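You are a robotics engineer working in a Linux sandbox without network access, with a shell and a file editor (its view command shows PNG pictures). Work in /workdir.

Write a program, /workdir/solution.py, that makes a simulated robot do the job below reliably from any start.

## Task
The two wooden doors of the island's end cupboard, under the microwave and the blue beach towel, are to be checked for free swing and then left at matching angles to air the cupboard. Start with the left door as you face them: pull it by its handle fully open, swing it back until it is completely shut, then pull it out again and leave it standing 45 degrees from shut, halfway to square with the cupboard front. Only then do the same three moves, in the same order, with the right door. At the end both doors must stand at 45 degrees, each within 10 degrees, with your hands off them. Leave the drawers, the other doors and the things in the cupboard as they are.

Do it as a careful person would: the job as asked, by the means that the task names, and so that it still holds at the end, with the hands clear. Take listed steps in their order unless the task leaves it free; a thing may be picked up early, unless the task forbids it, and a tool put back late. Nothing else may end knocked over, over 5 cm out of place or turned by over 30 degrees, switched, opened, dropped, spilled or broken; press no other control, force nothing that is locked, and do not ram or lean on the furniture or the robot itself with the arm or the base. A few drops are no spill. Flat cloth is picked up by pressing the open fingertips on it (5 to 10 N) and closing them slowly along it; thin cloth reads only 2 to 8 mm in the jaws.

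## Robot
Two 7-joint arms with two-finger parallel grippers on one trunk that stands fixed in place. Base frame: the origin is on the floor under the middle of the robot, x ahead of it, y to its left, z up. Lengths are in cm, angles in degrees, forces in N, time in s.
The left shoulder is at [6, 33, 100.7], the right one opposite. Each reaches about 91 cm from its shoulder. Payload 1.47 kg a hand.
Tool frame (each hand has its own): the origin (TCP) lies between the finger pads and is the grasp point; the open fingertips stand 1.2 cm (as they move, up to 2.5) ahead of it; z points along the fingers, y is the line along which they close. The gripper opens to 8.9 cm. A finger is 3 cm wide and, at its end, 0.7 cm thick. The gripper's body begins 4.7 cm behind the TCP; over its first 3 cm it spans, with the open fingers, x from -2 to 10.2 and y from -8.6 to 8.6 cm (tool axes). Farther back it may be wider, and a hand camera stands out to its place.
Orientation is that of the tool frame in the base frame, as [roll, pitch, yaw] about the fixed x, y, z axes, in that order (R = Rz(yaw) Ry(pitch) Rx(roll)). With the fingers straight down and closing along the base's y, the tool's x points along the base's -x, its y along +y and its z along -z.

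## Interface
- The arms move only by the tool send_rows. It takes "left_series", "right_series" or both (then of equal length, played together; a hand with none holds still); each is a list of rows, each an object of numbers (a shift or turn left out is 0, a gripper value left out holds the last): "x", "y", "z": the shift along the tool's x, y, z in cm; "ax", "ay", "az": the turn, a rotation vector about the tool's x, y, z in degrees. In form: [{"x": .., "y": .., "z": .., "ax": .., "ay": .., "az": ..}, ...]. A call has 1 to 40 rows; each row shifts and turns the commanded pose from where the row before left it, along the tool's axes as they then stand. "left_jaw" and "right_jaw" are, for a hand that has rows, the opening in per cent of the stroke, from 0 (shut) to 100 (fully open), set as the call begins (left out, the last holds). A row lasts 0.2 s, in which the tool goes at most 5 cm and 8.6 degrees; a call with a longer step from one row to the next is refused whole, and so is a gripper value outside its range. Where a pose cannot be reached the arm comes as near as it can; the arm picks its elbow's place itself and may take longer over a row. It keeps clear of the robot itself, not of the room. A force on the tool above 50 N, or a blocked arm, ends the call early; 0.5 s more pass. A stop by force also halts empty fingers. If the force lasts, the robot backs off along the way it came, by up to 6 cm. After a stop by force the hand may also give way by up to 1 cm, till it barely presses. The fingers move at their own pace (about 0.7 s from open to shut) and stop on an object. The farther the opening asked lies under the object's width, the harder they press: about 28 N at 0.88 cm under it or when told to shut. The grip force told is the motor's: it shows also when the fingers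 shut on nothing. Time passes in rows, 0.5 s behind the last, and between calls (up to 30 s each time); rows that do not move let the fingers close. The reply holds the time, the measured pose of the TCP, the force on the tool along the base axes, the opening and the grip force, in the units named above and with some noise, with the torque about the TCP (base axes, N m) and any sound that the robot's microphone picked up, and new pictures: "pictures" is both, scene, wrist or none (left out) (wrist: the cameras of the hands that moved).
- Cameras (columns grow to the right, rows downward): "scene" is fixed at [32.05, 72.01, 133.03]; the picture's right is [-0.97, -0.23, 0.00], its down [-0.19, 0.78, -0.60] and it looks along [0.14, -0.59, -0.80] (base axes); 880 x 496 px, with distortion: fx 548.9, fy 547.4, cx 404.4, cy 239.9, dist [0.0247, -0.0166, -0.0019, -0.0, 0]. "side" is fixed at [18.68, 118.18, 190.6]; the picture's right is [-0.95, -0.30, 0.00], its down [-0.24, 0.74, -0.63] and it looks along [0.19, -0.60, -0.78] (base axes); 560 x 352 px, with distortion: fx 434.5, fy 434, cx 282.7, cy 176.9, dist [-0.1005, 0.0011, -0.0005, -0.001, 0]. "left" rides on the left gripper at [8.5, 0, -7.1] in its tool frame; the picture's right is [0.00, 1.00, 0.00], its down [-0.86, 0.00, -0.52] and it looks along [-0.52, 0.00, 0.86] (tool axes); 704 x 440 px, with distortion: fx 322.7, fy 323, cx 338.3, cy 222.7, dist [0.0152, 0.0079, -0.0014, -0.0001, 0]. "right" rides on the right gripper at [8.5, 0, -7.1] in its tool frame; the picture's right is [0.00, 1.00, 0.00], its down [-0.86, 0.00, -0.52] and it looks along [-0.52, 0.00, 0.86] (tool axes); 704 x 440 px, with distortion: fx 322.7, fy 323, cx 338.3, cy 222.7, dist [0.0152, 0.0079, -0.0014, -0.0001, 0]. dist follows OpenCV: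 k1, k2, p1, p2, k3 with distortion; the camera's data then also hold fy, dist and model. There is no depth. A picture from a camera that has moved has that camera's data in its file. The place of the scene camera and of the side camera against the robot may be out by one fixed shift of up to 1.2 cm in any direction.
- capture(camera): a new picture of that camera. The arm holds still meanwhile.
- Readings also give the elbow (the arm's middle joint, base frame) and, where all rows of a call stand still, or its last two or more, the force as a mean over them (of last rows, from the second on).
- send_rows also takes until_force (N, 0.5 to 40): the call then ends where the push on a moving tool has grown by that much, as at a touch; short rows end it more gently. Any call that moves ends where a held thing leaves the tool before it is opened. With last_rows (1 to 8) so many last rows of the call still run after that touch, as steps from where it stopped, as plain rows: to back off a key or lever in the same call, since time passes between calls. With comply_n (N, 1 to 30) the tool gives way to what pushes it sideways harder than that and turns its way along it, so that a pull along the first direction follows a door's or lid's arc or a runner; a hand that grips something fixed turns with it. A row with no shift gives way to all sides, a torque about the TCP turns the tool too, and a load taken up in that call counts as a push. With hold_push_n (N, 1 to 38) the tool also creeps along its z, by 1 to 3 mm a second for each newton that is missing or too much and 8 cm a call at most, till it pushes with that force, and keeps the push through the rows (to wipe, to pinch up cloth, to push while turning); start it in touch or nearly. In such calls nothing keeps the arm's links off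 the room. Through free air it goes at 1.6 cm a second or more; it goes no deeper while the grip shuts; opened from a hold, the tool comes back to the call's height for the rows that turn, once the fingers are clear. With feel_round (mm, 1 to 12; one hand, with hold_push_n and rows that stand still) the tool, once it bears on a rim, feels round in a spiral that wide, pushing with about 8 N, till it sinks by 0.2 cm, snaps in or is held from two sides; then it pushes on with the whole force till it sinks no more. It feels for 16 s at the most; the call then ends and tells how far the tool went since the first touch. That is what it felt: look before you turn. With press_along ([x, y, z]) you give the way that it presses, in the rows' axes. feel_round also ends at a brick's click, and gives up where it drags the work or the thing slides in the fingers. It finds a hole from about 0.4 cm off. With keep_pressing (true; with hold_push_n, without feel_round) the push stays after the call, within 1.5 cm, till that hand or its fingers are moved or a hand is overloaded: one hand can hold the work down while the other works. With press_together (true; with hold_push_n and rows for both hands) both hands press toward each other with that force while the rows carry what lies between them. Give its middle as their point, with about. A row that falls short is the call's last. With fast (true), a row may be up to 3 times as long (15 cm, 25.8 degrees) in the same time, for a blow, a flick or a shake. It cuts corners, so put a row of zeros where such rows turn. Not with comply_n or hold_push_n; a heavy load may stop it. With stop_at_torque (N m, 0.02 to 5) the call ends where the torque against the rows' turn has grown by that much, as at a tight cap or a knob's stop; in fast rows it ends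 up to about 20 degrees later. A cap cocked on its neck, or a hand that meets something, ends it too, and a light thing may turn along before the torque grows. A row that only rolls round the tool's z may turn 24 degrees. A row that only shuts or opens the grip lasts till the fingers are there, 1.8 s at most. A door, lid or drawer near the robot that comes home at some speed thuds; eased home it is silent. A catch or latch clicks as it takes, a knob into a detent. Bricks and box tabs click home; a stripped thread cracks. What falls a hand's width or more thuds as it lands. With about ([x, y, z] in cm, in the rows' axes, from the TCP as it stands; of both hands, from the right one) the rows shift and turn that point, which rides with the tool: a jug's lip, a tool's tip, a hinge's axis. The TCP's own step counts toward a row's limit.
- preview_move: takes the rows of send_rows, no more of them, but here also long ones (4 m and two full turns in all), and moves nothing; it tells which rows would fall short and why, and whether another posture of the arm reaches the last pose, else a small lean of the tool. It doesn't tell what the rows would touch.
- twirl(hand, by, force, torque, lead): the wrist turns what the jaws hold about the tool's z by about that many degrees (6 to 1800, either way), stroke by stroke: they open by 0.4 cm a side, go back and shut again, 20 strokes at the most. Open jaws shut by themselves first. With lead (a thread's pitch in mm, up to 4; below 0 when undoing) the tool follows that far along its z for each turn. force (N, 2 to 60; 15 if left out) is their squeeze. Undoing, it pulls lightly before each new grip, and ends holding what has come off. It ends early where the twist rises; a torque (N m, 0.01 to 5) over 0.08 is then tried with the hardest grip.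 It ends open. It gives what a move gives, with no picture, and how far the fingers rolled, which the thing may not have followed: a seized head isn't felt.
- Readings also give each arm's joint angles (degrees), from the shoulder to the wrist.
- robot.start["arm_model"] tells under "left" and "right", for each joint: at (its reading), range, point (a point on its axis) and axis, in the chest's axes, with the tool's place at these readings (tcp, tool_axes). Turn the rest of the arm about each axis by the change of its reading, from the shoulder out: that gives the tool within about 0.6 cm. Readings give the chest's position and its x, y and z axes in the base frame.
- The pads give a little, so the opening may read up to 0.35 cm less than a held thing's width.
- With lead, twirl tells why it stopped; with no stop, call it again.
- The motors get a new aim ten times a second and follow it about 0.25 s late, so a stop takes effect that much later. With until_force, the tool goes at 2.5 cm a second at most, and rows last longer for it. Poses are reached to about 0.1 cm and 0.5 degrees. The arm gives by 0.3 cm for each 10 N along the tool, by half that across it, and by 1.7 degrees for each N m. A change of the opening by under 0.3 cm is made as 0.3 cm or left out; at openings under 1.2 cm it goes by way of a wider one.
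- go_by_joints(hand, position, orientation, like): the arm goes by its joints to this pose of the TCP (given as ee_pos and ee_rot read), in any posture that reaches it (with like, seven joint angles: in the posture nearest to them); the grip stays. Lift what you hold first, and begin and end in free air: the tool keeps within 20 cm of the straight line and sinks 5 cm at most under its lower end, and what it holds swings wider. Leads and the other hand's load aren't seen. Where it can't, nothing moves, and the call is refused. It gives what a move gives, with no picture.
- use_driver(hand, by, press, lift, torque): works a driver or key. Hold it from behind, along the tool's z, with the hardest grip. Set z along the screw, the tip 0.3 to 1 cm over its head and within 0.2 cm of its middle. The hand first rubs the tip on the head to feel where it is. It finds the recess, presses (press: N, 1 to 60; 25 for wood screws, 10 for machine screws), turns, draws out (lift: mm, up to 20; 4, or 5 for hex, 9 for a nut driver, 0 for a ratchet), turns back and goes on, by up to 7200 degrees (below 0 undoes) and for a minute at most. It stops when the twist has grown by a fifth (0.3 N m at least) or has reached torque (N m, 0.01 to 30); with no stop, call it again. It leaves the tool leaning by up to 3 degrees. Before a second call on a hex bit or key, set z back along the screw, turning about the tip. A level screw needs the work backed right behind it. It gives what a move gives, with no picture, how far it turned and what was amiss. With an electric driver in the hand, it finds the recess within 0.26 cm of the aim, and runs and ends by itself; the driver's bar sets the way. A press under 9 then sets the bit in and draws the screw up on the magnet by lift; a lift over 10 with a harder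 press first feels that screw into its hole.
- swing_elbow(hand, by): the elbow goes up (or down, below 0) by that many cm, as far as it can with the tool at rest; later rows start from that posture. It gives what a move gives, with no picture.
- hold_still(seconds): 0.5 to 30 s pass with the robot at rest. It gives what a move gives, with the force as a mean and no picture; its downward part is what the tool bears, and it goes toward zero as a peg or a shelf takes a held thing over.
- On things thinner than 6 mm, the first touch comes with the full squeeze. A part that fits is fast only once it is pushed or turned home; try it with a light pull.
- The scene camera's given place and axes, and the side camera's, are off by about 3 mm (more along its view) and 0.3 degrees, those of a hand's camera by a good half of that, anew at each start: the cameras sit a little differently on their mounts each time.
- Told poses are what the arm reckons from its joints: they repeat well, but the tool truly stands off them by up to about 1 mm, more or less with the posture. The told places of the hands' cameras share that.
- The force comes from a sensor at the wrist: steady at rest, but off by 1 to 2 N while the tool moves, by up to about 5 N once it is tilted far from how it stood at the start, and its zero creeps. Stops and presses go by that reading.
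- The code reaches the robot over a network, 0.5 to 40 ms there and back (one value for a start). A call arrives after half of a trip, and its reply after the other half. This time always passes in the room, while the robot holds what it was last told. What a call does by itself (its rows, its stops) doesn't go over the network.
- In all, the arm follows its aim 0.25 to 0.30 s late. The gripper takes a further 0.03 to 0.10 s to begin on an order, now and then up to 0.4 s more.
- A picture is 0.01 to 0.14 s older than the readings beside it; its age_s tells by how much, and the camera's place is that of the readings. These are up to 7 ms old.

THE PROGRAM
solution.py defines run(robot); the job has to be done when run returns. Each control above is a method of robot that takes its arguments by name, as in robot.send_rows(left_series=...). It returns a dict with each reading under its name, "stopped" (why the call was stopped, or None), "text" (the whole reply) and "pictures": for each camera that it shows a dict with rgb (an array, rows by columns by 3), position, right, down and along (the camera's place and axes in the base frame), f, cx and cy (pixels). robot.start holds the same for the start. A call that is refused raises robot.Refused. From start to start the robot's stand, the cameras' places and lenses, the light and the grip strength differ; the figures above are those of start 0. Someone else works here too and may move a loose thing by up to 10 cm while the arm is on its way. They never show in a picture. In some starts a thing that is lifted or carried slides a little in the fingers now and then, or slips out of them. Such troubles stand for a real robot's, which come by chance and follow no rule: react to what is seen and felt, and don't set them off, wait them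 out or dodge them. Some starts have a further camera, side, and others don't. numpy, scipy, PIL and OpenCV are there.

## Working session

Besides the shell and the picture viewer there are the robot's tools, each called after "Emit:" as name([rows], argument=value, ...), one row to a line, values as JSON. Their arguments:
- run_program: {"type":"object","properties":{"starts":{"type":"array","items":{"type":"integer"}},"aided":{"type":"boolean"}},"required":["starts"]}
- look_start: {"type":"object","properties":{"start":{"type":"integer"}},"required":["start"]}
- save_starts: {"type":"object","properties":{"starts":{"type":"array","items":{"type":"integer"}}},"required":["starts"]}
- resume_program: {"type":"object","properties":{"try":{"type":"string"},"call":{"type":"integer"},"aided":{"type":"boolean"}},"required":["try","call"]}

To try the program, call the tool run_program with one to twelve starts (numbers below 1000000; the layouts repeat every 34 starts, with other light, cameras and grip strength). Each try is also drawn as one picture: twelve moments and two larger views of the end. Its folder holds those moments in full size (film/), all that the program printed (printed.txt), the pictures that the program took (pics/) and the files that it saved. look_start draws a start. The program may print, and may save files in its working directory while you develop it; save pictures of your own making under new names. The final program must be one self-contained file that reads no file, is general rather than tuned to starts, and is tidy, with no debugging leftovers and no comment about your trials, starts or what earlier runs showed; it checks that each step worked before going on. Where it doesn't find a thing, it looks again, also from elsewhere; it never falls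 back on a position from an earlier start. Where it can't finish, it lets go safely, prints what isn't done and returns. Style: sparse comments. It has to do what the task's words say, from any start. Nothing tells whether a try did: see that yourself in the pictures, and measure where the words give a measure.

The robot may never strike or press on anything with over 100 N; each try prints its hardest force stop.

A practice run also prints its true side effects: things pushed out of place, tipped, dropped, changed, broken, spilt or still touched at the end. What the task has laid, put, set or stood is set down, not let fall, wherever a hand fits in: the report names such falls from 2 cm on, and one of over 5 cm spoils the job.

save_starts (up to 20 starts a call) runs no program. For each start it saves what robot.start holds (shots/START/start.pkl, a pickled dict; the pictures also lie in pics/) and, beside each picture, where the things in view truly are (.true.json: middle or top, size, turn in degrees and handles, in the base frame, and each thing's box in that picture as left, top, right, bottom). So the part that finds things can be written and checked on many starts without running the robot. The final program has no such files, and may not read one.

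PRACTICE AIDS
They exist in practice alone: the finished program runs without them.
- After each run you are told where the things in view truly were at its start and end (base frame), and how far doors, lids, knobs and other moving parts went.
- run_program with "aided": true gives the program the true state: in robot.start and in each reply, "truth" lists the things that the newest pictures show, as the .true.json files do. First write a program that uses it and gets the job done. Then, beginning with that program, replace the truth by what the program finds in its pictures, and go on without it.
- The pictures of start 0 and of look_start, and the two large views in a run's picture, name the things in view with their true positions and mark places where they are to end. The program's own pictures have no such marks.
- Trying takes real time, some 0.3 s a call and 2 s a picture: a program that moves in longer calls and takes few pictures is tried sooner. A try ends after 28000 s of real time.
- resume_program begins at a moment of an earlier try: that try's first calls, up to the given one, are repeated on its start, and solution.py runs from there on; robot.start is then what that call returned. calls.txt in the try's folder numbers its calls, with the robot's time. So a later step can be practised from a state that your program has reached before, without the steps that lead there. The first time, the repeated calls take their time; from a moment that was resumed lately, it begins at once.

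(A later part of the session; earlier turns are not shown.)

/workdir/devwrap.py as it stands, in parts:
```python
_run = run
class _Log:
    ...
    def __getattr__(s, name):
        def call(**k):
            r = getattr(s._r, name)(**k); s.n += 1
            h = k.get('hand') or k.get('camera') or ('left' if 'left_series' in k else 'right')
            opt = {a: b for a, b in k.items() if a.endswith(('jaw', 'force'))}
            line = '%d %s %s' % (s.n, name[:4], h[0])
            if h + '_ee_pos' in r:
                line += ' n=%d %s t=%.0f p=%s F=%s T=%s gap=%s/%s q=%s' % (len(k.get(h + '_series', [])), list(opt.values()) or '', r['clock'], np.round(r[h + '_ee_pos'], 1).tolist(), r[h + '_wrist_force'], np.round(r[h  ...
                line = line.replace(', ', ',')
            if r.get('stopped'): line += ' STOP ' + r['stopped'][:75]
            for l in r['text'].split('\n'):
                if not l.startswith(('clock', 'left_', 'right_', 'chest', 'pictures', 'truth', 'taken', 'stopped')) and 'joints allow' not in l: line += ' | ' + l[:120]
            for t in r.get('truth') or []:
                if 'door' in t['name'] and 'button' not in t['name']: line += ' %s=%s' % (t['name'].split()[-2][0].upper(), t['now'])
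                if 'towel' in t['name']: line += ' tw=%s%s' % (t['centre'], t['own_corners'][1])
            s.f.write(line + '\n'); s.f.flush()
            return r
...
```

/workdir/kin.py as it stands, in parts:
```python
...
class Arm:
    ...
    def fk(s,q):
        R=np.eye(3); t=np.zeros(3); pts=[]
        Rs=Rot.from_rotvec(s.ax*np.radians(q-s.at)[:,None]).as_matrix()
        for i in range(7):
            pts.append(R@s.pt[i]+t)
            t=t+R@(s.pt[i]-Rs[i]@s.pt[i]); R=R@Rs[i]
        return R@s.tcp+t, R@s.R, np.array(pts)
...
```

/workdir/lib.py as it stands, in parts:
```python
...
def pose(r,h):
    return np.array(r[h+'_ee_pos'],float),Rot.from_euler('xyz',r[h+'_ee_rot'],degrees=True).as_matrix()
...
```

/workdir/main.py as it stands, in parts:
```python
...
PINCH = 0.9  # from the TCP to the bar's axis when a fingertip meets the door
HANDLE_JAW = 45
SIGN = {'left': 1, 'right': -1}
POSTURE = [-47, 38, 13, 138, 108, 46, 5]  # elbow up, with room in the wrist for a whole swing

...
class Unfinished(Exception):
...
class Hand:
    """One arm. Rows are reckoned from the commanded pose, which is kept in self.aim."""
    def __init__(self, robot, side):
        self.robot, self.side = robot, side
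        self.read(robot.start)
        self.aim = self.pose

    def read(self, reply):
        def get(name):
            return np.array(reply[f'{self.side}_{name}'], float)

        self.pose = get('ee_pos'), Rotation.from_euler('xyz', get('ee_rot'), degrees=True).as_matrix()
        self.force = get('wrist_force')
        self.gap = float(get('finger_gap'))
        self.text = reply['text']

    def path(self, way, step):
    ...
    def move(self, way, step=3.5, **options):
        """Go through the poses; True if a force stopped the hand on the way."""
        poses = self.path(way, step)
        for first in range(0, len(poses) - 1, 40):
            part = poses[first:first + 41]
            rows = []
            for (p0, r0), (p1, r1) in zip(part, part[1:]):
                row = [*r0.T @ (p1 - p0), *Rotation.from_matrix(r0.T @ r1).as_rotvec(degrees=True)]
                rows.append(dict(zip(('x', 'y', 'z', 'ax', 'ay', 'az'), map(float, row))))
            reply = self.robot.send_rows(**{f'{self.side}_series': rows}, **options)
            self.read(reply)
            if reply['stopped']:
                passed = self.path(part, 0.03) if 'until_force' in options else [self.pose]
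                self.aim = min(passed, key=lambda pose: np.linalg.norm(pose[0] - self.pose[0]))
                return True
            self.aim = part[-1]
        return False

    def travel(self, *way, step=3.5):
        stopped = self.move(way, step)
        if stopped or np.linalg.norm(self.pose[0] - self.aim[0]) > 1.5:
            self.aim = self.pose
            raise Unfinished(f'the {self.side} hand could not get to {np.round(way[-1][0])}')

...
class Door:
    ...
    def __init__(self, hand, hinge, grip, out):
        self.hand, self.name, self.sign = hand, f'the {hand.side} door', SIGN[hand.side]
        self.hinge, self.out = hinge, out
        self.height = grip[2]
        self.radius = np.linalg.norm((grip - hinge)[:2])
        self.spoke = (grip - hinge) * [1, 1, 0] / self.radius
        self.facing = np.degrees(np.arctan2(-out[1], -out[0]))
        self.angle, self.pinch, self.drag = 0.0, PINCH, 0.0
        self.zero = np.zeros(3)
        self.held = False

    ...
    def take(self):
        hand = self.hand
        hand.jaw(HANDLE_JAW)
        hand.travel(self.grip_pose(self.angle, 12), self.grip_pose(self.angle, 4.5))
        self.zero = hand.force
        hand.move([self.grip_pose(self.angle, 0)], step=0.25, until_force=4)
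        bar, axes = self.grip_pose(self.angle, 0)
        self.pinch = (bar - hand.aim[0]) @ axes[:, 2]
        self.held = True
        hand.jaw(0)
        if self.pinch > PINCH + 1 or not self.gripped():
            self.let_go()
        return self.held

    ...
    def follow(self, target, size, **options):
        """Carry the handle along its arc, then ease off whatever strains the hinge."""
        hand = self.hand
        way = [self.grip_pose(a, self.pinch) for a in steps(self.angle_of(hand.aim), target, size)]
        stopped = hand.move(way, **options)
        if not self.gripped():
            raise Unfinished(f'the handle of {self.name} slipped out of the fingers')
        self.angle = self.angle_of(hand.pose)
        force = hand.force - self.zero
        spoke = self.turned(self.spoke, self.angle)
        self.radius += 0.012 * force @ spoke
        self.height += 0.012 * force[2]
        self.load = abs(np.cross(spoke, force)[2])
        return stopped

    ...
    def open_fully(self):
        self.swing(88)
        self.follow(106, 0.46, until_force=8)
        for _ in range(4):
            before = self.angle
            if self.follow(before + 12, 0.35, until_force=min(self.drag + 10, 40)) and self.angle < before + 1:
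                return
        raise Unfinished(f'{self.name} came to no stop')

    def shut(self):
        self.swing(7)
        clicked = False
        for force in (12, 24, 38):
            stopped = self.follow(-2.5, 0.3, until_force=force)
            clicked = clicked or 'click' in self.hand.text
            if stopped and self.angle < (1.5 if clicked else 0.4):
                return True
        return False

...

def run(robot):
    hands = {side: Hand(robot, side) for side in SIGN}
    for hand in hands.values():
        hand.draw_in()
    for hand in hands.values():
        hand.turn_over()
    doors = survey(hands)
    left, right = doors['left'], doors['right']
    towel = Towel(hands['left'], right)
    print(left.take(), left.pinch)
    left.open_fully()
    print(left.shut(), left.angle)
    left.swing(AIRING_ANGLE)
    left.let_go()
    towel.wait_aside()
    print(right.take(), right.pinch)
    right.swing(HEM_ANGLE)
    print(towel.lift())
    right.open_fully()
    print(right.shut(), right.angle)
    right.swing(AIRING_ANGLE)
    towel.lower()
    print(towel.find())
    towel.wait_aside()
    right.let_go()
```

Emit:
run_program(starts=[3,5,22], aided=true)

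```text
start 3: the program crashed; ended at 86 s after 44 calls; force stops 0; side effects: none; picture: runs/013_start3/film.png
truly, at the start (base frame, cm): end cupboard left door middle [80.9, 28.3, 38.9], turned to 0.0 degrees (shut 0.0, open 100.0); end cupboard right door middle [80.9, -13.9, 48.7], turned to 0.0 degrees (shut 0.0, open 100.0); microwave door middle [67.0, -13.0, 107.5], turned to 6.0 degrees (shut 0.0, open 100.0)
truly, at the end (base frame, cm): end cupboard left door middle [65.9, 33.8, 38.9], turned to 44.8 degrees (shut 0.0, open 100.0); end cupboard right door middle [80.9, -13.9, 48.7], turned to 0.0 degrees (shut 0.0, open 100.0)
truly, parts that move: end cupboard left door turns from 0 (shut) to 100 (open) degrees: 0 at the start, 0 to 99.9 on the way, 44.8 at the end; end cupboard right door turns from 0 (shut) to 100 (open) degrees: 0 at the start, 0 to 0 on the way, 0 at the end; microwave door turns from 0 (shut) to 100 (open) degrees: 6 at the start, 6 to 6 on the way, 6 at the end; end left drawer slides from 0 (shut) to 420 (open) mm: 0 at the start, 0 to 0 on the way, 0 at the end
True 1.1944444444444444
True -0.6733554566395105
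Traceback (most recent call last):
  File "solution.py", line 479, in run
    _run(_Log(robot))
    ~~~~^^^^^^^^^^^^^
  File "solution.py", line 443, in run
    towel.wait_aside()
    ~~~~~~~~~~~~~~~~^^
  File "solution.py", line 361, in wait_aside
    self.hand.travel((position * [1, 1, 0] + 82 * UP, axes),
    ~~~~~~~~~~~~~~~~^^^^^^^^^^^^^^^^^^^^^^^^^^^^^^^^^^^^^^^^
  File "solution.py", line 227, in travel
    raise Unfinished(f'the {self.side} hand could not get to {np.round(way[-1][0])}')
<run_path>.Unfinished: the left hand could not get to [46. 31. 86.]

start 5: the program crashed; ended at 88 s after 44 calls; force stops 0; side effects: none; picture: runs/013_start5/film.png
truly, at the start (base frame, cm): end cupboard left door middle [75.9, 18.3, 38.9], turned to 0.0 degrees (shut 0.0, open 100.0); end cupboard right door middle [75.9, -23.9, 48.7], turned to 0.0 degrees (shut 0.0, open 100.0); microwave door middle [62.0, -23.0, 107.5], turned to 6.0 degrees (shut 0.0, open 100.0); door release button middle [63.8, -55.2, 97.5], slid to -0.0 (shut 0.0, open 0.6); stop key middle [63.8, -52.9, 101.8], slid to -0.0 (shut 0.0, open 0.1)
truly, at the end (base frame, cm): end cupboard left door middle [61.0, 23.7, 38.9], turned to 44.4 degrees (shut 0.0, open 100.0); end cupboard right door middle [75.9, -23.9, 48.7], turned to 0.0 degrees (shut 0.0, open 100.0); door release button middle [63.8, -55.2, 97.5], slid to -0.0 (shut 0.0, open 0.6); stop key middle [63.8, -52.9, 101.8], slid to -0.0 (shut 0.0, open 0.1); ten seconds key middle [63.8, -52.9, 103.3], slid to -0.0 (shut 0.0, open 0.1); start key middle [63.8, -57.4, 101.7], slid to -0.0 (shut 0.0, open 0.1); number zero key middle [63.8, -55.2, 103.3], slid to -0.0 (shut 0.0, open 0.1); number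 seven key middle [63.8, -53.0, 104.4], slid to -0.0 (shut 0.0, open 0.1); one minute key middle [63.8, -57.4, 103.3], slid to -0.0 (shut 0.0, open 0.1); number eight key middle [63.8, -55.2, 104.4], slid to -0.0 (shut 0.0, open 0.1); number four key middle [63.8, -53.0, 105.6], slid to -0.0 (shut 0.0, open 0.1); number nine key middle [63.8, -57.5, 104.4], slid to -0.0 (shut 0.0, open 0.1); number five key middle [63.8, -55.2, 105.6], slid to -0.0 (shut 0.0, open 0.1); number one key middle [63.8, -53.0, 106.7], slid to -0.0 (shut 0.0, open 0.1); number six key middle [63.8, -57.5, 105.6], slid to -0.0 (shut 0.0, open 0.1); number two key middle [63.8, -55.2, 106.7], slid to -0.0 (shut 0.0, open 0.1)
truly, parts that move: end cupboard left door turns from 0 (shut) to 100 (open) degrees: 0 at the start, 0 to 99.8 on the way, 44.4 at the end; end cupboard right door turns from 0 (shut) to 100 (open) degrees: 0 at the start, 0 to 0 on the way, 0 at the end; microwave door turns from 0 (shut) to 100 (open) degrees: 6 at the start, 6 to 6 on the way, 6 at the end; door release button slides from 0 (shut) to 6 (open) mm: -0 at the start, -0 to -0 on the way, -0 at the end; stop key slides from 0 (shut) to 1 (open) mm: -0 at the start, -0 to -0 on the way, -0 at the end; ten seconds key slides from 0 (shut) to 1 (open) mm: -0 at the start, -0 to -0 on the way, -0 at the end; start key slides from 0 (shut) to 1 (open) mm: -0 at the start, -0 to -0 on the way, -0 at the end; number zero key slides from 0 (shut) to 1 (open) mm: -0 at the start, -0 to -0 on the way, -0 at the end
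True 0.9166666666666744
True -0.5333082496682983
Traceback (most recent call last):
  File "solution.py", line 479, in run
    _run(_Log(robot))
    ~~~~^^^^^^^^^^^^^
  File "solution.py", line 443, in run
    towel.wait_aside()
    ~~~~~~~~~~~~~~~~^^
  File "solution.py", line 361, in wait_aside
    self.hand.travel((position * [1, 1, 0] + 82 * UP, axes),
    ~~~~~~~~~~~~~~~~^^^^^^^^^^^^^^^^^^^^^^^^^^^^^^^^^^^^^^^^
  File "solution.py", line 227, in travel
    raise Unfinished(f'the {self.side} hand could not get to {np.round(way[-1][0])}')
<run_path>.Unfinished: the left hand could not get to [41. 21. 86.]

start 22: the program crashed; ended at 91 s after 44 calls; force stops 0; side effects: none; picture: runs/013_start22/film.png
truly, at the start (base frame, cm): end cupboard left door middle [80.9, 23.3, 38.9], turned to 0.0 degrees (shut 0.0, open 100.0); end cupboard right door middle [80.9, -18.9, 48.7], turned to 0.0 degrees (shut 0.0, open 100.0); microwave door middle [67.0, -18.0, 107.5], turned to 6.0 degrees (shut 0.0, open 100.0); turntable drive middle [92.4, -18.8, 96.8], turned to 0.0 degrees (shut 0.0, open 360.0); glass turntable plate middle [92.4, -18.8, 98.0], turned -90.0 degrees; beach towel middle [94.3, 5.2, 87.8], its own corners [[75.9, 63.7, 87.1], [75.9, -29.0, 55.2], [109.8, -45.6, 83.6], [141.6, 39.6, 91.8]], 70% lying open; end left drawer middle [98.8, 23.4, 75.2], slid to 0.0 (shut 0.0, open 42.0); microwave middle [93.1, -23.6, 106.7], turned -90.0 degrees
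truly, at the end (base frame, cm): end cupboard left door middle [65.9, 28.8, 38.9], turned to 44.7 degrees (shut 0.0, open 100.0); end cupboard right door middle [80.9, -18.9, 48.7], turned to 0.0 degrees (shut 0.0, open 100.0); door release button middle [68.8, -50.2, 97.5], slid to -0.0 (shut 0.0, open 0.6)
truly, parts that move: end cupboard left door turns from 0 (shut) to 100 (open) degrees: 0 at the start, 0 to 100 on the way, 44.7 at the end; end cupboard right door turns from 0 (shut) to 100 (open) degrees: 0 at the start, 0 to 0 on the way, 0 at the end; microwave door turns from 0 (shut) to 100 (open) degrees: 6 at the start, 6 to 6 on the way, 6 at the end; turntable drive turns from 0 (shut) to 360 (open) degrees: 0 at the start, 0 to 0 on the way, 0 at the end; end left drawer slides from 0 (shut) to 420 (open) mm: 0 at the start, 0 to 0 on the way, 0 at the end; door release button slides from 0 (shut) to 6 (open) mm: -0 at the start, -0 to -0 on the way, -0 at the end
True 0.6217105263157914
True -0.6116789116401637
Traceback (most recent call last):
  File "solution.py", line 479, in run
    _run(_Log(robot))
    ~~~~^^^^^^^^^^^^^
  File "solution.py", line 443, in run
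    towel.wait_aside()
    ~~~~~~~~~~~~~~~~^^
  File "solution.py", line 361, in wait_aside
    self.hand.travel((position * [1, 1, 0] + 82 * UP, axes),
    ~~~~~~~~~~~~~~~~^^^^^^^^^^^^^^^^^^^^^^^^^^^^^^^^^^^^^^^^
  File "solution.py", line 227, in travel
    raise Unfinished(f'the {self.side} hand could not get to {np.round(way[-1][0])}')
<run_path>.Unfinished: the left hand could not get to [46. 26. 86.]
```

```bash
cd /workdir; cut -c1-220 runs/013_start3/log.txt | tail -n +9; echo; cut -c1-220 runs/013_start22/log.txt | tail -n 18;  tail -n 2 runs/013_start5/log.txt
```

```text
9 send l n=5  t=18 p=[55.0,20.0,65.0] F=[0.0,0.6,-0.2] T=[-0.1,0.0,-0.1] gap=8.88/8.88 q=[-23,49,27,128,155,39,-19] L=0.0 R=0.0
10 capt l L=0.0 R=0.0
11 send r n=1  t=18 p=[46.0,-42.0,68.0] F=[0.4,0.8,-0.9] T=[-0.0,-0.0,-0.0] gap=8.88/8.88 q=[-48,36,15,141,114,46,0] L=0.0 R=0.0
12 capt r L=0.0 R=0.0
13 send r n=7  t=20 p=[54.0,-22.0,66.0] F=[0.5,0.8,-0.8] T=[-0.0,-0.0,-0.0] gap=8.88/8.88 q=[-24,46,25,132,155,41,-17] L=0.0 R=0.0 M=6.0
14 capt r L=0.0 R=0.0 M=6.0
15 send r n=7  t=23 p=[46.0,-42.0,68.0] F=[0.7,1.1,-0.7] T=[-0.1,0.0,-0.1] gap=8.88/8.88 q=[-48,35,14,142,114,46,0] L=0.0 R=0.0
16 send l n=1 [45] t=24 p=[55.0,20.0,65.0] F=[-0.4,0.6,0.0] T=[-0.1,-0.0,-0.0] gap=4.0/8.88 q=[-23,49,27,128,155,39,-19] L=0.0 R=0.0
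17 send l n=7  t=26 p=[73.7,12.7,61.8] F=[-0.3,0.3,-0.4] T=[-0.0,-0.0,-0.0] gap=3.95/8.88 q=[-8,75,26,80,152,30,-12] L=0.0 R=0.0 tw=[94.3, 10.2, 87.8][75.9, -24.0, 55.2]
18 send l n=18 [4] t=30 p=[76.2,11.1,60.3] F=[-1.1,0.0,-0.4] T=[-0.1,-0.0,-0.0] gap=3.95/8.88 q=[-4,82,26,68,150,26,-8] STOP stopped in row 15 (left hand): the force on the tool changed by as much as  L=-0.0 R=0.0 tw=[94
19 send l n=1 [0] t=31 p=[76.4,11.2,60.5] F=[0.3,0.4,0.8] T=[-0.1,-0.1,0.0] gap=1.6/8.88 q=[-4,82,26,68,150,26,-8] L=0.0 R=0.0 tw=[94.3, 10.2, 87.8][75.9, -24.0, 55.2]
20 send l n=6  t=33 p=[73.7,11.5,60.5] F=[1.0,1.1,2.3] T=[-0.1,-0.0,0.1] gap=1.6/8.88 q=[-7,78,26,77,148,30,-10] L=4.0 R=0.0 tw=[94.3, 10.2, 87.8][75.9, -24.0, 55.2]
21 send l n=5  t=35 p=[64.7,14.2,60.5] F=[0.0,1.5,3.0] T=[-0.0,-0.0,0.2] gap=1.52/8.88 q=[-16,70,26,100,137,39,-10] L=18.2 R=0.0 tw=[94.5, 10.2, 87.8][79.2, -23.9, 55.3]
22 send l n=5  t=36 p=[56.5,18.9,60.5] F=[1.0,2.6,0.8] T=[-0.0,-0.2,0.1] gap=1.48/8.88 q=[-26,64,24,115,120,45,-9] L=32.5 R=0.0
23 send l n=5  t=38 p=[49.8,25.5,60.5] F=[3.0,3.8,-0.2] T=[-0.1,0.1,0.2] gap=1.35/8.88 q=[-33,60,17,123,101,51,-4] L=46.6 R=0.0
24 send l n=5  t=39 p=[45.0,33.5,60.5] F=[5.4,3.9,-0.4] T=[-0.2,-0.0,0.4] gap=1.27/8.88 q=[-38,58,7,122,80,59,1] L=60.7 R=0.0
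25 send l n=5  t=41 p=[42.2,42.3,60.5] F=[6.5,1.3,0.2] T=[-0.1,0.0,0.0] gap=1.2/8.88 q=[-41,61,-1,111,61,70,7] L=74.4 R=0.0
26 send l n=5  t=43 p=[41.6,51.5,60.5] F=[7.2,-0.8,-0.3] T=[-0.0,-0.1,-0.2] gap=1.27/8.88 q=[-45,69,-6,90,47,84,13] L=88.3 R=0.0
27 send l n=40 [8] t=49 p=[42.9,59.1,60.5] F=[0.3,-0.9,0.1] T=[-0.2,0.0,-0.1] gap=1.32/8.88 q=[-49,84,-7,57,39,101,20] STOP stopped in row 29 (left hand): the force on the tool changed by as much as  L=99.8 R=0.0
28 send l n=35 [np.float64(10.89718910277094)] t=50 p=[42.9,59.2,60.5] F=[0.6,-1.0,-0.5] T=[-0.2,-0.0,-0.1] gap=1.32/8.88 q=[-49,85,-7,55,38,102,20] STOP stopped in row 4 (left hand): the force on the tool changed by as 
29 send l n=5  t=52 p=[41.6,50.4,60.5] F=[4.7,0.0,-4.9] T=[-0.2,-0.0,-0.1] gap=1.2/8.88 q=[-44,68,-5,91,47,83,13] L=86.6 R=0.0
30 send l n=5  t=54 p=[42.3,42.0,60.6] F=[5.4,2.6,-5.8] T=[0.1,-0.2,0.4] gap=1.2/8.88 q=[-42,60,0,111,60,69,8] L=74.0 R=0.0
31 send l n=5  t=55 p=[44.8,33.8,60.5] F=[4.1,3.7,-3.7] T=[0.0,-0.3,0.4] gap=1.27/8.88 q=[-39,58,8,121,77,59,2] L=61.1 R=0.0
32 send l n=5  t=57 p=[49.2,26.3,60.5] F=[3.7,4.8,-2.3] T=[0.1,-0.2,0.4] gap=1.35/8.88 q=[-35,60,17,123,96,51,-3] L=48.3 R=0.0
33 send l n=5  t=58 p=[55.1,20.0,60.5] F=[2.4,5.6,-2.1] T=[0.1,-0.2,0.4] gap=1.45/8.88 q=[-28,63,23,117,115,45,-7] L=35.4 R=0.0
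34 send l n=5  t=60 p=[62.3,15.2,60.5] F=[0.6,3.9,-2.0] T=[0.1,-0.2,0.4] gap=1.52/8.88 q=[-20,68,27,104,131,40,-10] L=22.5 R=0.0 tw=[94.3, 10.2, 87.8][76.1, -24.0, 55.2]
35 send l n=5  t=62 p=[70.4,12.1,60.6] F=[0.3,3.7,-0.9] T=[0.1,-0.1,0.3] gap=1.55/8.88 q=[-10,74,27,86,143,32,-9] L=9.7 R=0.0 tw=[94.3, 10.2, 87.8][76.1, -24.0, 55.2]
36 send l n=32 [12] t=68 p=[74.8,11.2,60.5] F=[-1.4,1.9,0.4] T=[-0.0,-0.1,0.1] gap=1.6/8.88 q=[-5,79,25,73,149,27,-8] STOP stopped in row 27 (left hand): the force on the tool changed by as much as  L=2.9 R=-0.0 tw=[94.5
37 send l n=16 [24] t=71 p=[76.8,11.0,60.5] F=[-2.8,0.8,3.4] T=[0.0,-0.1,0.1] gap=1.6/8.88 q=[-2,81,24,66,153,25,-8] STOP stopped in row 16 (left hand): the force on the tool changed by as much as  | heard: click L=0.0 R
38 send l n=7  t=73 p=[73.8,11.4,60.5] F=[1.3,1.2,-0.4] T=[0.0,-0.1,0.0] gap=1.55/8.88 q=[-5,77,25,77,151,30,-10] L=4.5 R=0.0 tw=[94.3, 10.0, 87.8][76.5, -23.8, 55.3]
39 send l n=5  t=75 p=[65.1,13.8,60.5] F=[1.0,3.7,-3.0] T=[0.1,-0.3,0.0] gap=1.52/8.88 q=[-14,69,25,100,140,39,-10] L=18.0 R=0.0 tw=[94.2, 10.0, 87.8][75.8, -23.8, 55.3]
40 send l n=5  t=76 p=[57.2,18.3,60.6] F=[3.2,4.9,-6.4] T=[0.0,-0.4,0.0] gap=1.45/8.88 q=[-24,64,23,114,124,45,-9] L=31.5 R=0.0
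41 send l n=5  t=78 p=[50.7,24.4,60.6] F=[4.5,5.1,-5.5] T=[0.0,-0.3,0.2] gap=1.35/8.88 q=[-31,59,17,123,106,50,-5] L=45.0 R=0.0
42 send l n=1 [45] t=80 p=[50.7,24.4,60.6] F=[-0.8,0.2,-0.4] T=[-0.1,-0.1,0.1] gap=4.0/8.88 q=[-31,59,17,123,106,50,-6] L=44.8 R=0.0
43 send l n=6  t=82 p=[45.5,31.6,65.0] F=[-1.1,0.4,-0.6] T=[-0.1,-0.1,0.1] gap=4.0/8.88 q=[-39,48,11,133,93,56,-1] L=44.8 R=0.0
44 send l n=19  t=86 p=[45.9,29.2,86.6] F=[-0.7,0.1,-1.2] T=[-0.2,-0.1,0.0] gap=4.0/8.88 q=[-41,13,11,155,100,80,-78] L=44.8 R=0.0

27 send l n=40 [8] t=54 p=[42.8,54.5,60.4] F=[-0.7,0.1,-0.3] T=[-0.2,0.0,-0.3] gap=1.32/8.88 q=[-45,76,-7,73,41,93,16] STOP stopped in row 29 (left hand): the force on the tool changed by as much as  L=100.0 R=0.0
28 send l n=35 [np.float64(11.518782805507275)] t=55 p=[42.8,54.5,60.4] F=[0.1,-0.1,-0.4] T=[-0.1,0.0,-0.2] gap=1.32/8.88 q=[-45,77,-7,71,40,94,16] STOP stopped in row 5 (left hand): the force on the tool changed by as m
29 send l n=5  t=57 p=[41.5,45.6,60.4] F=[5.6,0.1,-0.4] T=[-0.1,0.0,-0.2] gap=1.2/8.88 q=[-41,64,-4,100,50,77,10] L=86.6 R=0.0
30 send l n=5  t=59 p=[42.2,37.3,60.4] F=[10.2,3.5,-0.5] T=[0.1,0.0,0.3] gap=1.2/8.88 q=[-38,59,2,117,65,65,5] L=74.0 R=0.0
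31 send l n=5  t=60 p=[44.8,29.0,60.4] F=[10.5,5.7,-0.5] T=[-0.0,0.0,0.3] gap=1.32/8.88 q=[-35,58,11,124,83,55,-1] L=61.1 R=0.0
32 send l n=5  t=62 p=[49.1,21.6,60.4] F=[7.1,7.3,-0.3] T=[-0.1,0.1,0.3] gap=1.4/8.88 q=[-31,60,20,124,104,48,-7] L=48.2 R=0.0
33 send l n=5  t=63 p=[55.1,15.2,60.4] F=[5.6,7.9,-0.1] T=[0.1,-0.1,0.4] gap=1.48/8.88 q=[-24,65,26,116,122,44,-12] L=35.1 R=0.0
34 send l n=5  t=65 p=[62.3,10.4,60.4] F=[3.9,8.4,1.0] T=[0.1,0.0,0.1] gap=1.53/8.88 q=[-14,69,28,102,138,38,-14] L=22.2 R=0.0 tw=[94.3, 5.2, 87.8][76.1, -29.0, 55.2]
35 send l n=5  t=66 p=[70.3,7.3,60.4] F=[2.5,8.4,-0.1] T=[-0.0,0.1,0.2] gap=1.55/8.88 q=[-5,76,27,82,150,31,-13] L=9.5 R=0.0 tw=[94.3, 5.2, 87.8][76.1, -29.0, 55.2]
36 send l n=32 [12] t=72 p=[74.6,6.4,60.4] F=[-0.7,2.3,1.1] T=[0.0,0.0,0.1] gap=1.6/8.88 q=[1,81,25,68,156,25,-13] STOP stopped in row 27 (left hand): the force on the tool changed by as much as  L=3.0 R=-0.0 tw=[94.5, 5
37 send l n=17 [24] t=76 p=[76.6,6.2,60.3] F=[0.1,-0.2,0.6] T=[0.0,0.1,0.2] gap=1.6/8.88 q=[4,84,24,60,160,22,-13] STOP stopped in row 16 (left hand): the force on the tool changed by as much as  | heard: click L=0.0 R=0
38 send l n=7  t=78 p=[73.6,6.5,60.4] F=[1.9,1.0,-0.1] T=[0.0,-0.1,-0.0] gap=1.55/8.88 q=[0,79,24,72,158,28,-14] L=4.5 R=0.0 tw=[94.3, 5.0, 87.8][76.5, -28.8, 55.3]
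39 send l n=5  t=80 p=[65.0,9.0,60.4] F=[1.7,4.2,-0.1] T=[0.1,-0.0,0.3] gap=1.53/8.88 q=[-8,70,25,97,147,38,-14] L=18.0 R=-0.0 tw=[94.3, 5.0, 87.8][75.9, -28.8, 55.3]
40 send l n=5  t=81 p=[57.1,13.5,60.4] F=[3.2,5.0,-4.5] T=[-0.0,-0.0,0.1] gap=1.44/8.88 q=[-18,64,24,113,132,44,-13] L=31.5 R=0.0
41 send l n=5  t=83 p=[50.7,19.5,60.4] F=[5.9,5.4,-7.2] T=[-0.0,0.0,0.1] gap=1.36/8.88 q=[-26,60,19,123,114,49,-9] L=44.7 R=0.0
42 send l n=1 [45] t=85 p=[50.6,19.5,60.4] F=[0.6,0.2,-0.1] T=[-0.0,0.0,-0.1] gap=4.05/8.88 q=[-25,60,19,123,112,49,-8] L=44.7 R=0.0
43 send l n=6  t=87 p=[45.4,26.6,65.0] F=[0.8,0.4,0.1] T=[0.0,0.0,-0.1] gap=4.05/8.88 q=[-34,48,14,136,102,54,-5] L=44.7 R=0.0
44 send l n=18  t=91 p=[45.3,24.4,86.4] F=[0.7,0.4,-0.3] T=[-0.0,-0.0,-0.1] gap=4.05/8.88 q=[-36,10,16,159,108,78,-81] L=44.7 R=0.0
43 send l n=5  t=84 p=[40.7,21.4,65.1] F=[-0.4,0.4,0.4] T=[0.0,0.0,0.0] gap=4.03/8.88 q=[-29,48,14,144,113,58,-16] L=44.4 R=0.0
44 send l n=18  t=88 p=[40.6,19.0,86.0] F=[-0.2,0.2,0.1] T=[0.0,0.0,0.0] gap=4.03/8.88 q=[-31,6,20,170,120,81,-88] L=44.4 R=0.0
```

```bash
cd /workdir && cat > t2.py <<'E'
from kin import *
import re,sys
A=Arm('left')
for l in open('runs/013_start3/log.txt'):
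    m=re.search(r'q=(\[.*?\])',l)
    if m and ' l ' in l[:12]:
        p,R,_=A.fk(np.array(eval(m.group(1)),float)); e=Rot.from_matrix(R).as_euler('ZYZ',degrees=True)-[0,90,0]
        L=re.search(r'L=(\S+)',l); th=float(L.group(1)) if L else 0
        print(l.split()[0],p.round(1),e.round(1),'want %.1f'%-(th+np.interp(th,[0,40,100],[30,15,-10])))
E
python t2.py; grep -n "STOP" runs/013_start5/log.txt | cut -c1-260; tail -3 runs/013_start3/calls.txt
```

```text
1 [39.8 42.1 74. ] [136.7  89.7 136.9] want -30.0
3 [46.2 42.8 68.3] [-29.1  35.2   0.4] want -30.0
5 [46.1 50.8 65.1] [-24.   37.2   1.2] want -30.0
7 [50.7 34.6 63.8] [-12.6  37.5  -0. ] want -30.0
9 [54.6 19.5 65.1] [-32.6  35.2  -0.1] want -30.0
16 [54.6 19.5 65.1] [-32.6  35.2  -0.1] want -30.0
17 [74.  12.8 62. ] [-29.5  25.    0.3] want -30.0
18 [76.1 11.3 60. ] [-29.5  25.1  -1.2] want -30.0
19 [76.1 11.3 60. ] [-29.5  25.1  -1.2] want -30.0
20 [73.8 11.9 60.4] [-31.6  24.7   0.4] want -32.5
21 [64.3 13.9 59.9] [-40.8  25.3  -0.9] want -41.4
22 [56.6 18.6 60.7] [-49.6  24.5   0.2] want -50.3
23 [49.6 25.1 60.4] [-57.6  24.8  -1. ] want -58.9
24 [44.9 33.7 60.4] [-65.1  25.2   0.3] want -67.1
25 [42.2 41.8 60.4] [-74.8  24.5   0.2] want -75.1
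26 [41.3 51.2 60.4] [-83.6  24.3  -0.6] want -83.2
27 [42.8 58.9 60.5] [-91.5  23.9  -0.9] want -89.9
28 [42.6 59.  60.4] [-92.8  24.   -1. ] want -89.9
29 [42.2 50.1 60.8] [-84.4  24.5   0.2] want -82.2
30 [42.7 42.3 60.9] [-74.6  25.3   0.6] want -74.8
31 [45.2 33.8 60.8] [-66.8  24.6   1. ] want -67.3
32 [48.8 25.9 60.5] [-59.9  24.5  -0.7] want -59.8
33 [54.9 20.2 60.5] [-52.   25.4  -0.5] want -52.1
34 [63.  15.1 61.1] [-43.5  24.2   0.4] want -44.1
35 [70.4 11.5 61. ] [-36.4  25.3  -0.4] want -36.1
36 [74.9 11.9 60.2] [-30.7  26.   -0.2] want -31.8
37 [77.4 11.4 61.3] [-27.7  24.8  -0. ] want -30.0
38 [73.9 10.8 61. ] [-31.1  24.8   0. ] want -32.8
39 [64.5 13.4 60.2] [-39.8  25.9  -0.9] want -41.2
40 [57.5 18.7 60.3] [-47.2  25.4  -0.1] want -49.7
41 [50.7 24.9 60.6] [-55.   26.1  -0.3] want -57.9
42 [50.7 24.9 60.6] [-55.   26.1   0.7] want -57.8
43 [45.6 32.1 64.9] [-55.9  25.9   0. ] want -57.8
44 [46.1 29.5 86.6] [-47.9   5.3  89.6] want -57.8
18:18 send l n=18 [4] t=32 p=[71.4,1.5,60.6] F=[-2.4,0.8,0.8] T=[0.0,0.0,0.0] gap=4.03/8.88 q=[2,80,28,74,168,31,-24] STOP stopped in row 17 (left hand): the force on the tool changed by as much as  L=-0.0 R=0.0 tw=[89.3, 0.2, 87.8][70.9, -34.0, 55.2]
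27:27 send l n=40 [8] t=51 p=[37.8,49.4,60.7] F=[3.7,-1.7,0.0] T=[-0.0,-0.0,-0.1] gap=1.33/8.88 q=[-40,67,-10,94,45,86,7] STOP stopped in row 30 (left hand): the force on the tool changed by as much as  L=99.7 R=0.0
28:28 send l n=35 [np.float64(11.627067538780803)] t=53 p=[37.8,49.4,60.7] F=[3.9,-1.2,0.4] T=[-0.1,-0.1,-0.1] gap=1.29/8.88 q=[-40,68,-10,93,43,87,7] STOP stopped in row 6 (left hand): the force on the tool changed by as much as w L=99.8 R=0.0
36:36 send l n=32 [12] t=70 p=[69.7,1.5,60.8] F=[-1.7,-0.5,1.6] T=[-0.0,0.0,0.1] gap=1.59/8.88 q=[2,78,28,80,167,34,-24] STOP stopped in row 29 (left hand): the force on the tool changed by as much as  L=2.9 R=-0.0 tw=[89.4, 0.2, 87.9][70.5, -32.2, 55.7]
37:37 send l n=17 [24] t=74 p=[71.8,1.2,60.7] F=[-1.5,-0.1,1.4] T=[-0.1,0.1,0.1] gap=1.59/8.88 q=[5,79,26,73,173,31,-25] STOP stopped in row 17 (left hand): the force on the tool changed by as much as  | heard: click L=0.0 R=0.0 tw=[89.6, 0.1, 87.8][69.7, -32.
42 79.9 s send_rows
43 81.6 s send_rows
44 86.0 s send_rows
```

```bash
cd /workdir && python - <<'E'
s=open('main.py').read()
s=s.replace('''            self.read(reply)
            if reply['stopped']:
                passed = self.path(part, 0.03) if 'until_force' in options else [self.pose]
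                self.aim = min(passed, key=lambda pose: np.linalg.norm(pose[0] - self.pose[0]))
                return True
            self.aim = part[-1]
        return False

    def travel(self, *way, step=3.5):
        stopped = self.move(way, step)
        if stopped or np.linalg.norm(self.pose[0] - self.aim[0]) > 1.5:
            self.aim = self.pose
            raise''','''            self.settle(reply, part[-1])
            if reply['stopped']:
                return True
        return False

    def settle(self, reply, aim):
        """Pull the record of the commanded pose toward the measured one, less what the arm gives."""
        self.read(reply)
        position, axes = self.pose
        slack = position - axes @ (GIVE * (self.force @ axes))
        turn = Rotation.from_matrix(axes @ aim[1].T).as_rotvec() - np.radians(1.7 * self.torque)
        trust = 1 if reply['stopped'] or np.linalg.norm(slack - aim[0]) > 1 else 0.3
        self.aim = aim[0] + trust * (slack - aim[0]), Rotation.from_rotvec(trust * turn).as_matrix() @ aim[1]

    def travel(self, *way):
        if self.move(way) or np.linalg.norm(self.pose[0] - way[-1][0]) > 2:
            raise''')
s=s.replace('''        self.robot, self.side = robot, side
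        self.read(robot.start)
''','''        self.robot, self.side = robot, side
        self.force = self.torque = self.bias = 0
        self.read(robot.start)
''')
s=s.replace('''        self.force = get('wrist_force')
''','''        self.wrench = np.array([get('wrist_force'), get('wrist_torque')])
        self.force, self.torque = self.wrench - self.bias
''').replace("        self.force = self.torque = self.bias = 0\n","        self.bias = 0\n")
s=s.replace('''            raise Unfinished(f'the {self.side} hand could not get to {np.round(way[-1][0])}')
''','''            raise Unfinished(f'the {self.side} hand could not get to {np.round(way[-1][0])}')
        self.bias = self.wrench
''')
s=s.replace('''        self.read(reply)
        self.aim = self.pose if reply['stopped'] else (position, axes)''','''        self.settle(reply, (position, axes))''')
s=s.replace("        self.zero = np.zeros(3)\n","").replace("        self.zero = hand.force\n","").replace("        force = hand.force - self.zero\n","        force = hand.force\n")
s=s.replace("HANDLE_JAW = 45\n","HANDLE_JAW = 45\nGIVE = np.array([0.015, 0.015, 0.03])  # cm per N along the tool's axes\n")
s=s.replace('''        for force in (12, 24, 38):
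            stopped = self.follow(-2.5, 0.3, until_force=force)
            clicked = clicked or 'click' in self.hand.text
            if stopped and self.angle < (1.5 if clicked else 0.4):
                return True''','''        for target, force in ((-3, 12), (-0.7, 38), (-3, 15), (-4, 35)):
            stopped = self.follow(target, 0.3, until_force=force)
            clicked = clicked or 'click' in self.hand.text
            if (clicked and self.angle < (1.2 if stopped else 0)) or (stopped and self.angle < 0.2):
                return True''')
s=s.replace("until_force=min(self.drag + 10, 40)","until_force=float(min(self.drag + 10, 40))")
open('main.py','w').write(s)
w=open('devwrap.py').read()
w=w.replace("def run(robot):\n    _run(_Log(robot))",'''def run(robot):
    L = _Log(robot); old = Hand.settle
    def settle(self, reply, aim):
        old(self, reply, aim)
        L.f.write('      miss %s turn %s\\n' % (np.round(self.pose[0] - aim[0], 2).tolist(), np.round(Rotation.from_matrix(self.pose[1] @ aim[1].T).as_rotvec(degrees=True), 1).tolist()))
    Hand.settle = settle
    _run(L)''')
w=w.replace("line += ' STOP ' + r['stopped'][:75]","line += ' STOP ' + r['stopped'][11:17] + r['stopped'].split(':')[1][:40].replace(' the force on the tool changed by as mu','')")
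open('devwrap.py','w').write(w)
E
cat main.py devwrap.py > solution.py; python -c "import solution"
```

```text
(no output)
```

Emit:
run_program(starts=[3,5,22], aided=true)

```text
start 3: the program ran to its end; ended at 171 s after 89 calls; force stops 0; side effects: none; picture: runs/014_start3/film.png
truly, at the start (base frame, cm): end cupboard left door middle [80.9, 28.3, 38.9], turned to 0.0 degrees (shut 0.0, open 100.0); end cupboard right door middle [80.9, -13.9, 48.7], turned to 0.0 degrees (shut 0.0, open 100.0); microwave door middle [67.0, -13.0, 107.5], turned to 6.0 degrees (shut 0.0, open 100.0)
truly, at the end (base frame, cm): end cupboard left door middle [65.6, 34.1, 38.9], turned to 46.0 degrees (shut 0.0, open 100.0); end cupboard right door middle [65.7, -19.6, 48.7], turned to 46.2 degrees (shut 0.0, open 100.0)
truly, parts that move: end cupboard left door turns from 0 (shut) to 100 (open) degrees: 0 at the start, 0 to 99.7 on the way, 46 at the end; end cupboard right door turns from 0 (shut) to 100 (open) degrees: 0 at the start, 0 to 99.9 on the way, 46.2 at the end; microwave door turns from 0 (shut) to 100 (open) degrees: 6 at the start, 6 to 6 on the way, 6 at the end; end left drawer slides from 0 (shut) to 420 (open) mm: 0 at the start, 0 to 0 on the way, 0 at the end
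True 1.1750143533869948
True -0.6058677446112604
True 1.2020933708639516
True
True -0.42552457123459364
None

start 5: the program crashed; ended at 157 s after 85 calls; force stops 0; side effects: end right door is still touched; picture: runs/014_start5/film.png
truly, at the start (base frame, cm): end cupboard left door middle [75.9, 18.3, 38.9], turned to 0.0 degrees (shut 0.0, open 100.0); end cupboard right door middle [75.9, -23.9, 48.7], turned to 0.0 degrees (shut 0.0, open 100.0); microwave door middle [62.0, -23.0, 107.5], turned to 6.0 degrees (shut 0.0, open 100.0); door release button middle [63.8, -55.2, 97.5], slid to -0.0 (shut 0.0, open 0.6); stop key middle [63.8, -52.9, 101.8], slid to -0.0 (shut 0.0, open 0.1)
truly, at the end (base frame, cm): end cupboard left door middle [60.6, 24.1, 38.9], turned to 45.9 degrees (shut 0.0, open 100.0); end cupboard right door middle [60.7, -29.6, 48.7], turned to 46.0 degrees (shut 0.0, open 100.0); microwave door middle [62.0, -23.0, 107.5], turned to 6.0 degrees (shut 0.0, open 100.0)
truly, parts that move: end cupboard left door turns from 0 (shut) to 100 (open) degrees: 0 at the start, 0 to 100 on the way, 45.9 at the end; end cupboard right door turns from 0 (shut) to 100 (open) degrees: 0 at the start, 0 to 100 on the way, 46 at the end; microwave door turns from 0 (shut) to 100 (open) degrees: 6 at the start, 6 to 6 on the way, 6 at the end; door release button slides from 0 (shut) to 6 (open) mm: -0 at the start, -0 to -0 on the way, -0 at the end; stop key slides from 0 (shut) to 1 (open) mm: -0 at the start, -0 to -0 on the way, -0 at the end; ten seconds key slides from 0 (shut) to 1 (open) mm: -0 at the start, -0 to -0 on the way, -0 at the end; start key slides from 0 (shut) to 1 (open) mm: -0 at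 the start, -0 to -0 on the way, -0 at the end; number zero key slides from 0 (shut) to 1 (open) mm: -0 at the start, -0 to -0 on the way, -0 at the end
True 0.834377952721556
True -0.5899439388215115
True 1.081497957607437
True
True -0.8649891933986689
Traceback (most recent call last):
  File "solution.py", line 489, in run
    _run(L)
    ~~~~^^^
  File "solution.py", line 456, in run
    print(towel.find())
          ~~~~~~~~~~^^
  File "solution.py", line 377, in find
    self.hand.travel((position + height * UP, tool(self.heading + 5, pitch, 90)))
    ~~~~~~~~~~~~~~~~^^^^^^^^^^^^^^^^^^^^^^^^^^^^^^^^^^^^^^^^^^^^^^^^^^^^^^^^^^^^^
  File "solution.py", line 234, in travel
    raise Unfinished(f'the {self.side} hand could not get to {np.round(way[-1][0])}')
<run_path>.Unfinished: the left hand could not get to [39.  1. 81.]

start 22: the program ran to its end; ended at 173 s after 89 calls; force stops 0; side effects: none; picture: runs/014_start22/film.png
truly, at the start (base frame, cm): end cupboard left door middle [80.9, 23.3, 38.9], turned to 0.0 degrees (shut 0.0, open 100.0); end cupboard right door middle [80.9, -18.9, 48.7], turned to 0.0 degrees (shut 0.0, open 100.0); microwave door middle [67.0, -18.0, 107.5], turned to 6.0 degrees (shut 0.0, open 100.0); turntable drive middle [92.4, -18.8, 96.8], turned to 0.0 degrees (shut 0.0, open 360.0); glass turntable plate middle [92.4, -18.8, 98.0], turned -90.0 degrees; beach towel middle [94.3, 5.2, 87.8], its own corners [[75.9, 63.7, 87.1], [75.9, -29.0, 55.2], [109.8, -45.6, 83.6], [141.6, 39.6, 91.8]], 70% lying open; end left drawer middle [98.8, 23.4, 75.2], slid to 0.0 (shut 0.0, open 42.0); microwave middle [93.1, -23.6, 106.7], turned -90.0 degrees
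truly, at the end (base frame, cm): end cupboard left door middle [65.8, 28.9, 38.9], turned to 45.3 degrees (shut 0.0, open 100.0); end cupboard right door middle [65.9, -24.4, 48.7], turned to 45.4 degrees (shut 0.0, open 100.0)
truly, parts that move: end cupboard left door turns from 0 (shut) to 100 (open) degrees: 0 at the start, 0 to 100 on the way, 45.3 at the end; end cupboard right door turns from 0 (shut) to 100 (open) degrees: 0 at the start, 0 to 100 on the way, 45.4 at the end; microwave door turns from 0 (shut) to 100 (open) degrees: 6 at the start, 6 to 6 on the way, 6 at the end; turntable drive turns from 0 (shut) to 360 (open) degrees: 0 at the start, 0 to 0 on the way, 0 at the end; end left drawer slides from 0 (shut) to 420 (open) mm: 0 at the start, 0 to 0 on the way, 0 at the end; door release button slides from 0 (shut) to 6 (open) mm: -0 at the start, -0 to -0 on the way, -0 at the end
True 0.6225369744565742
True -0.6700550048200099
True 0.3626707991896418
True
True -0.4449026384438842
None
```

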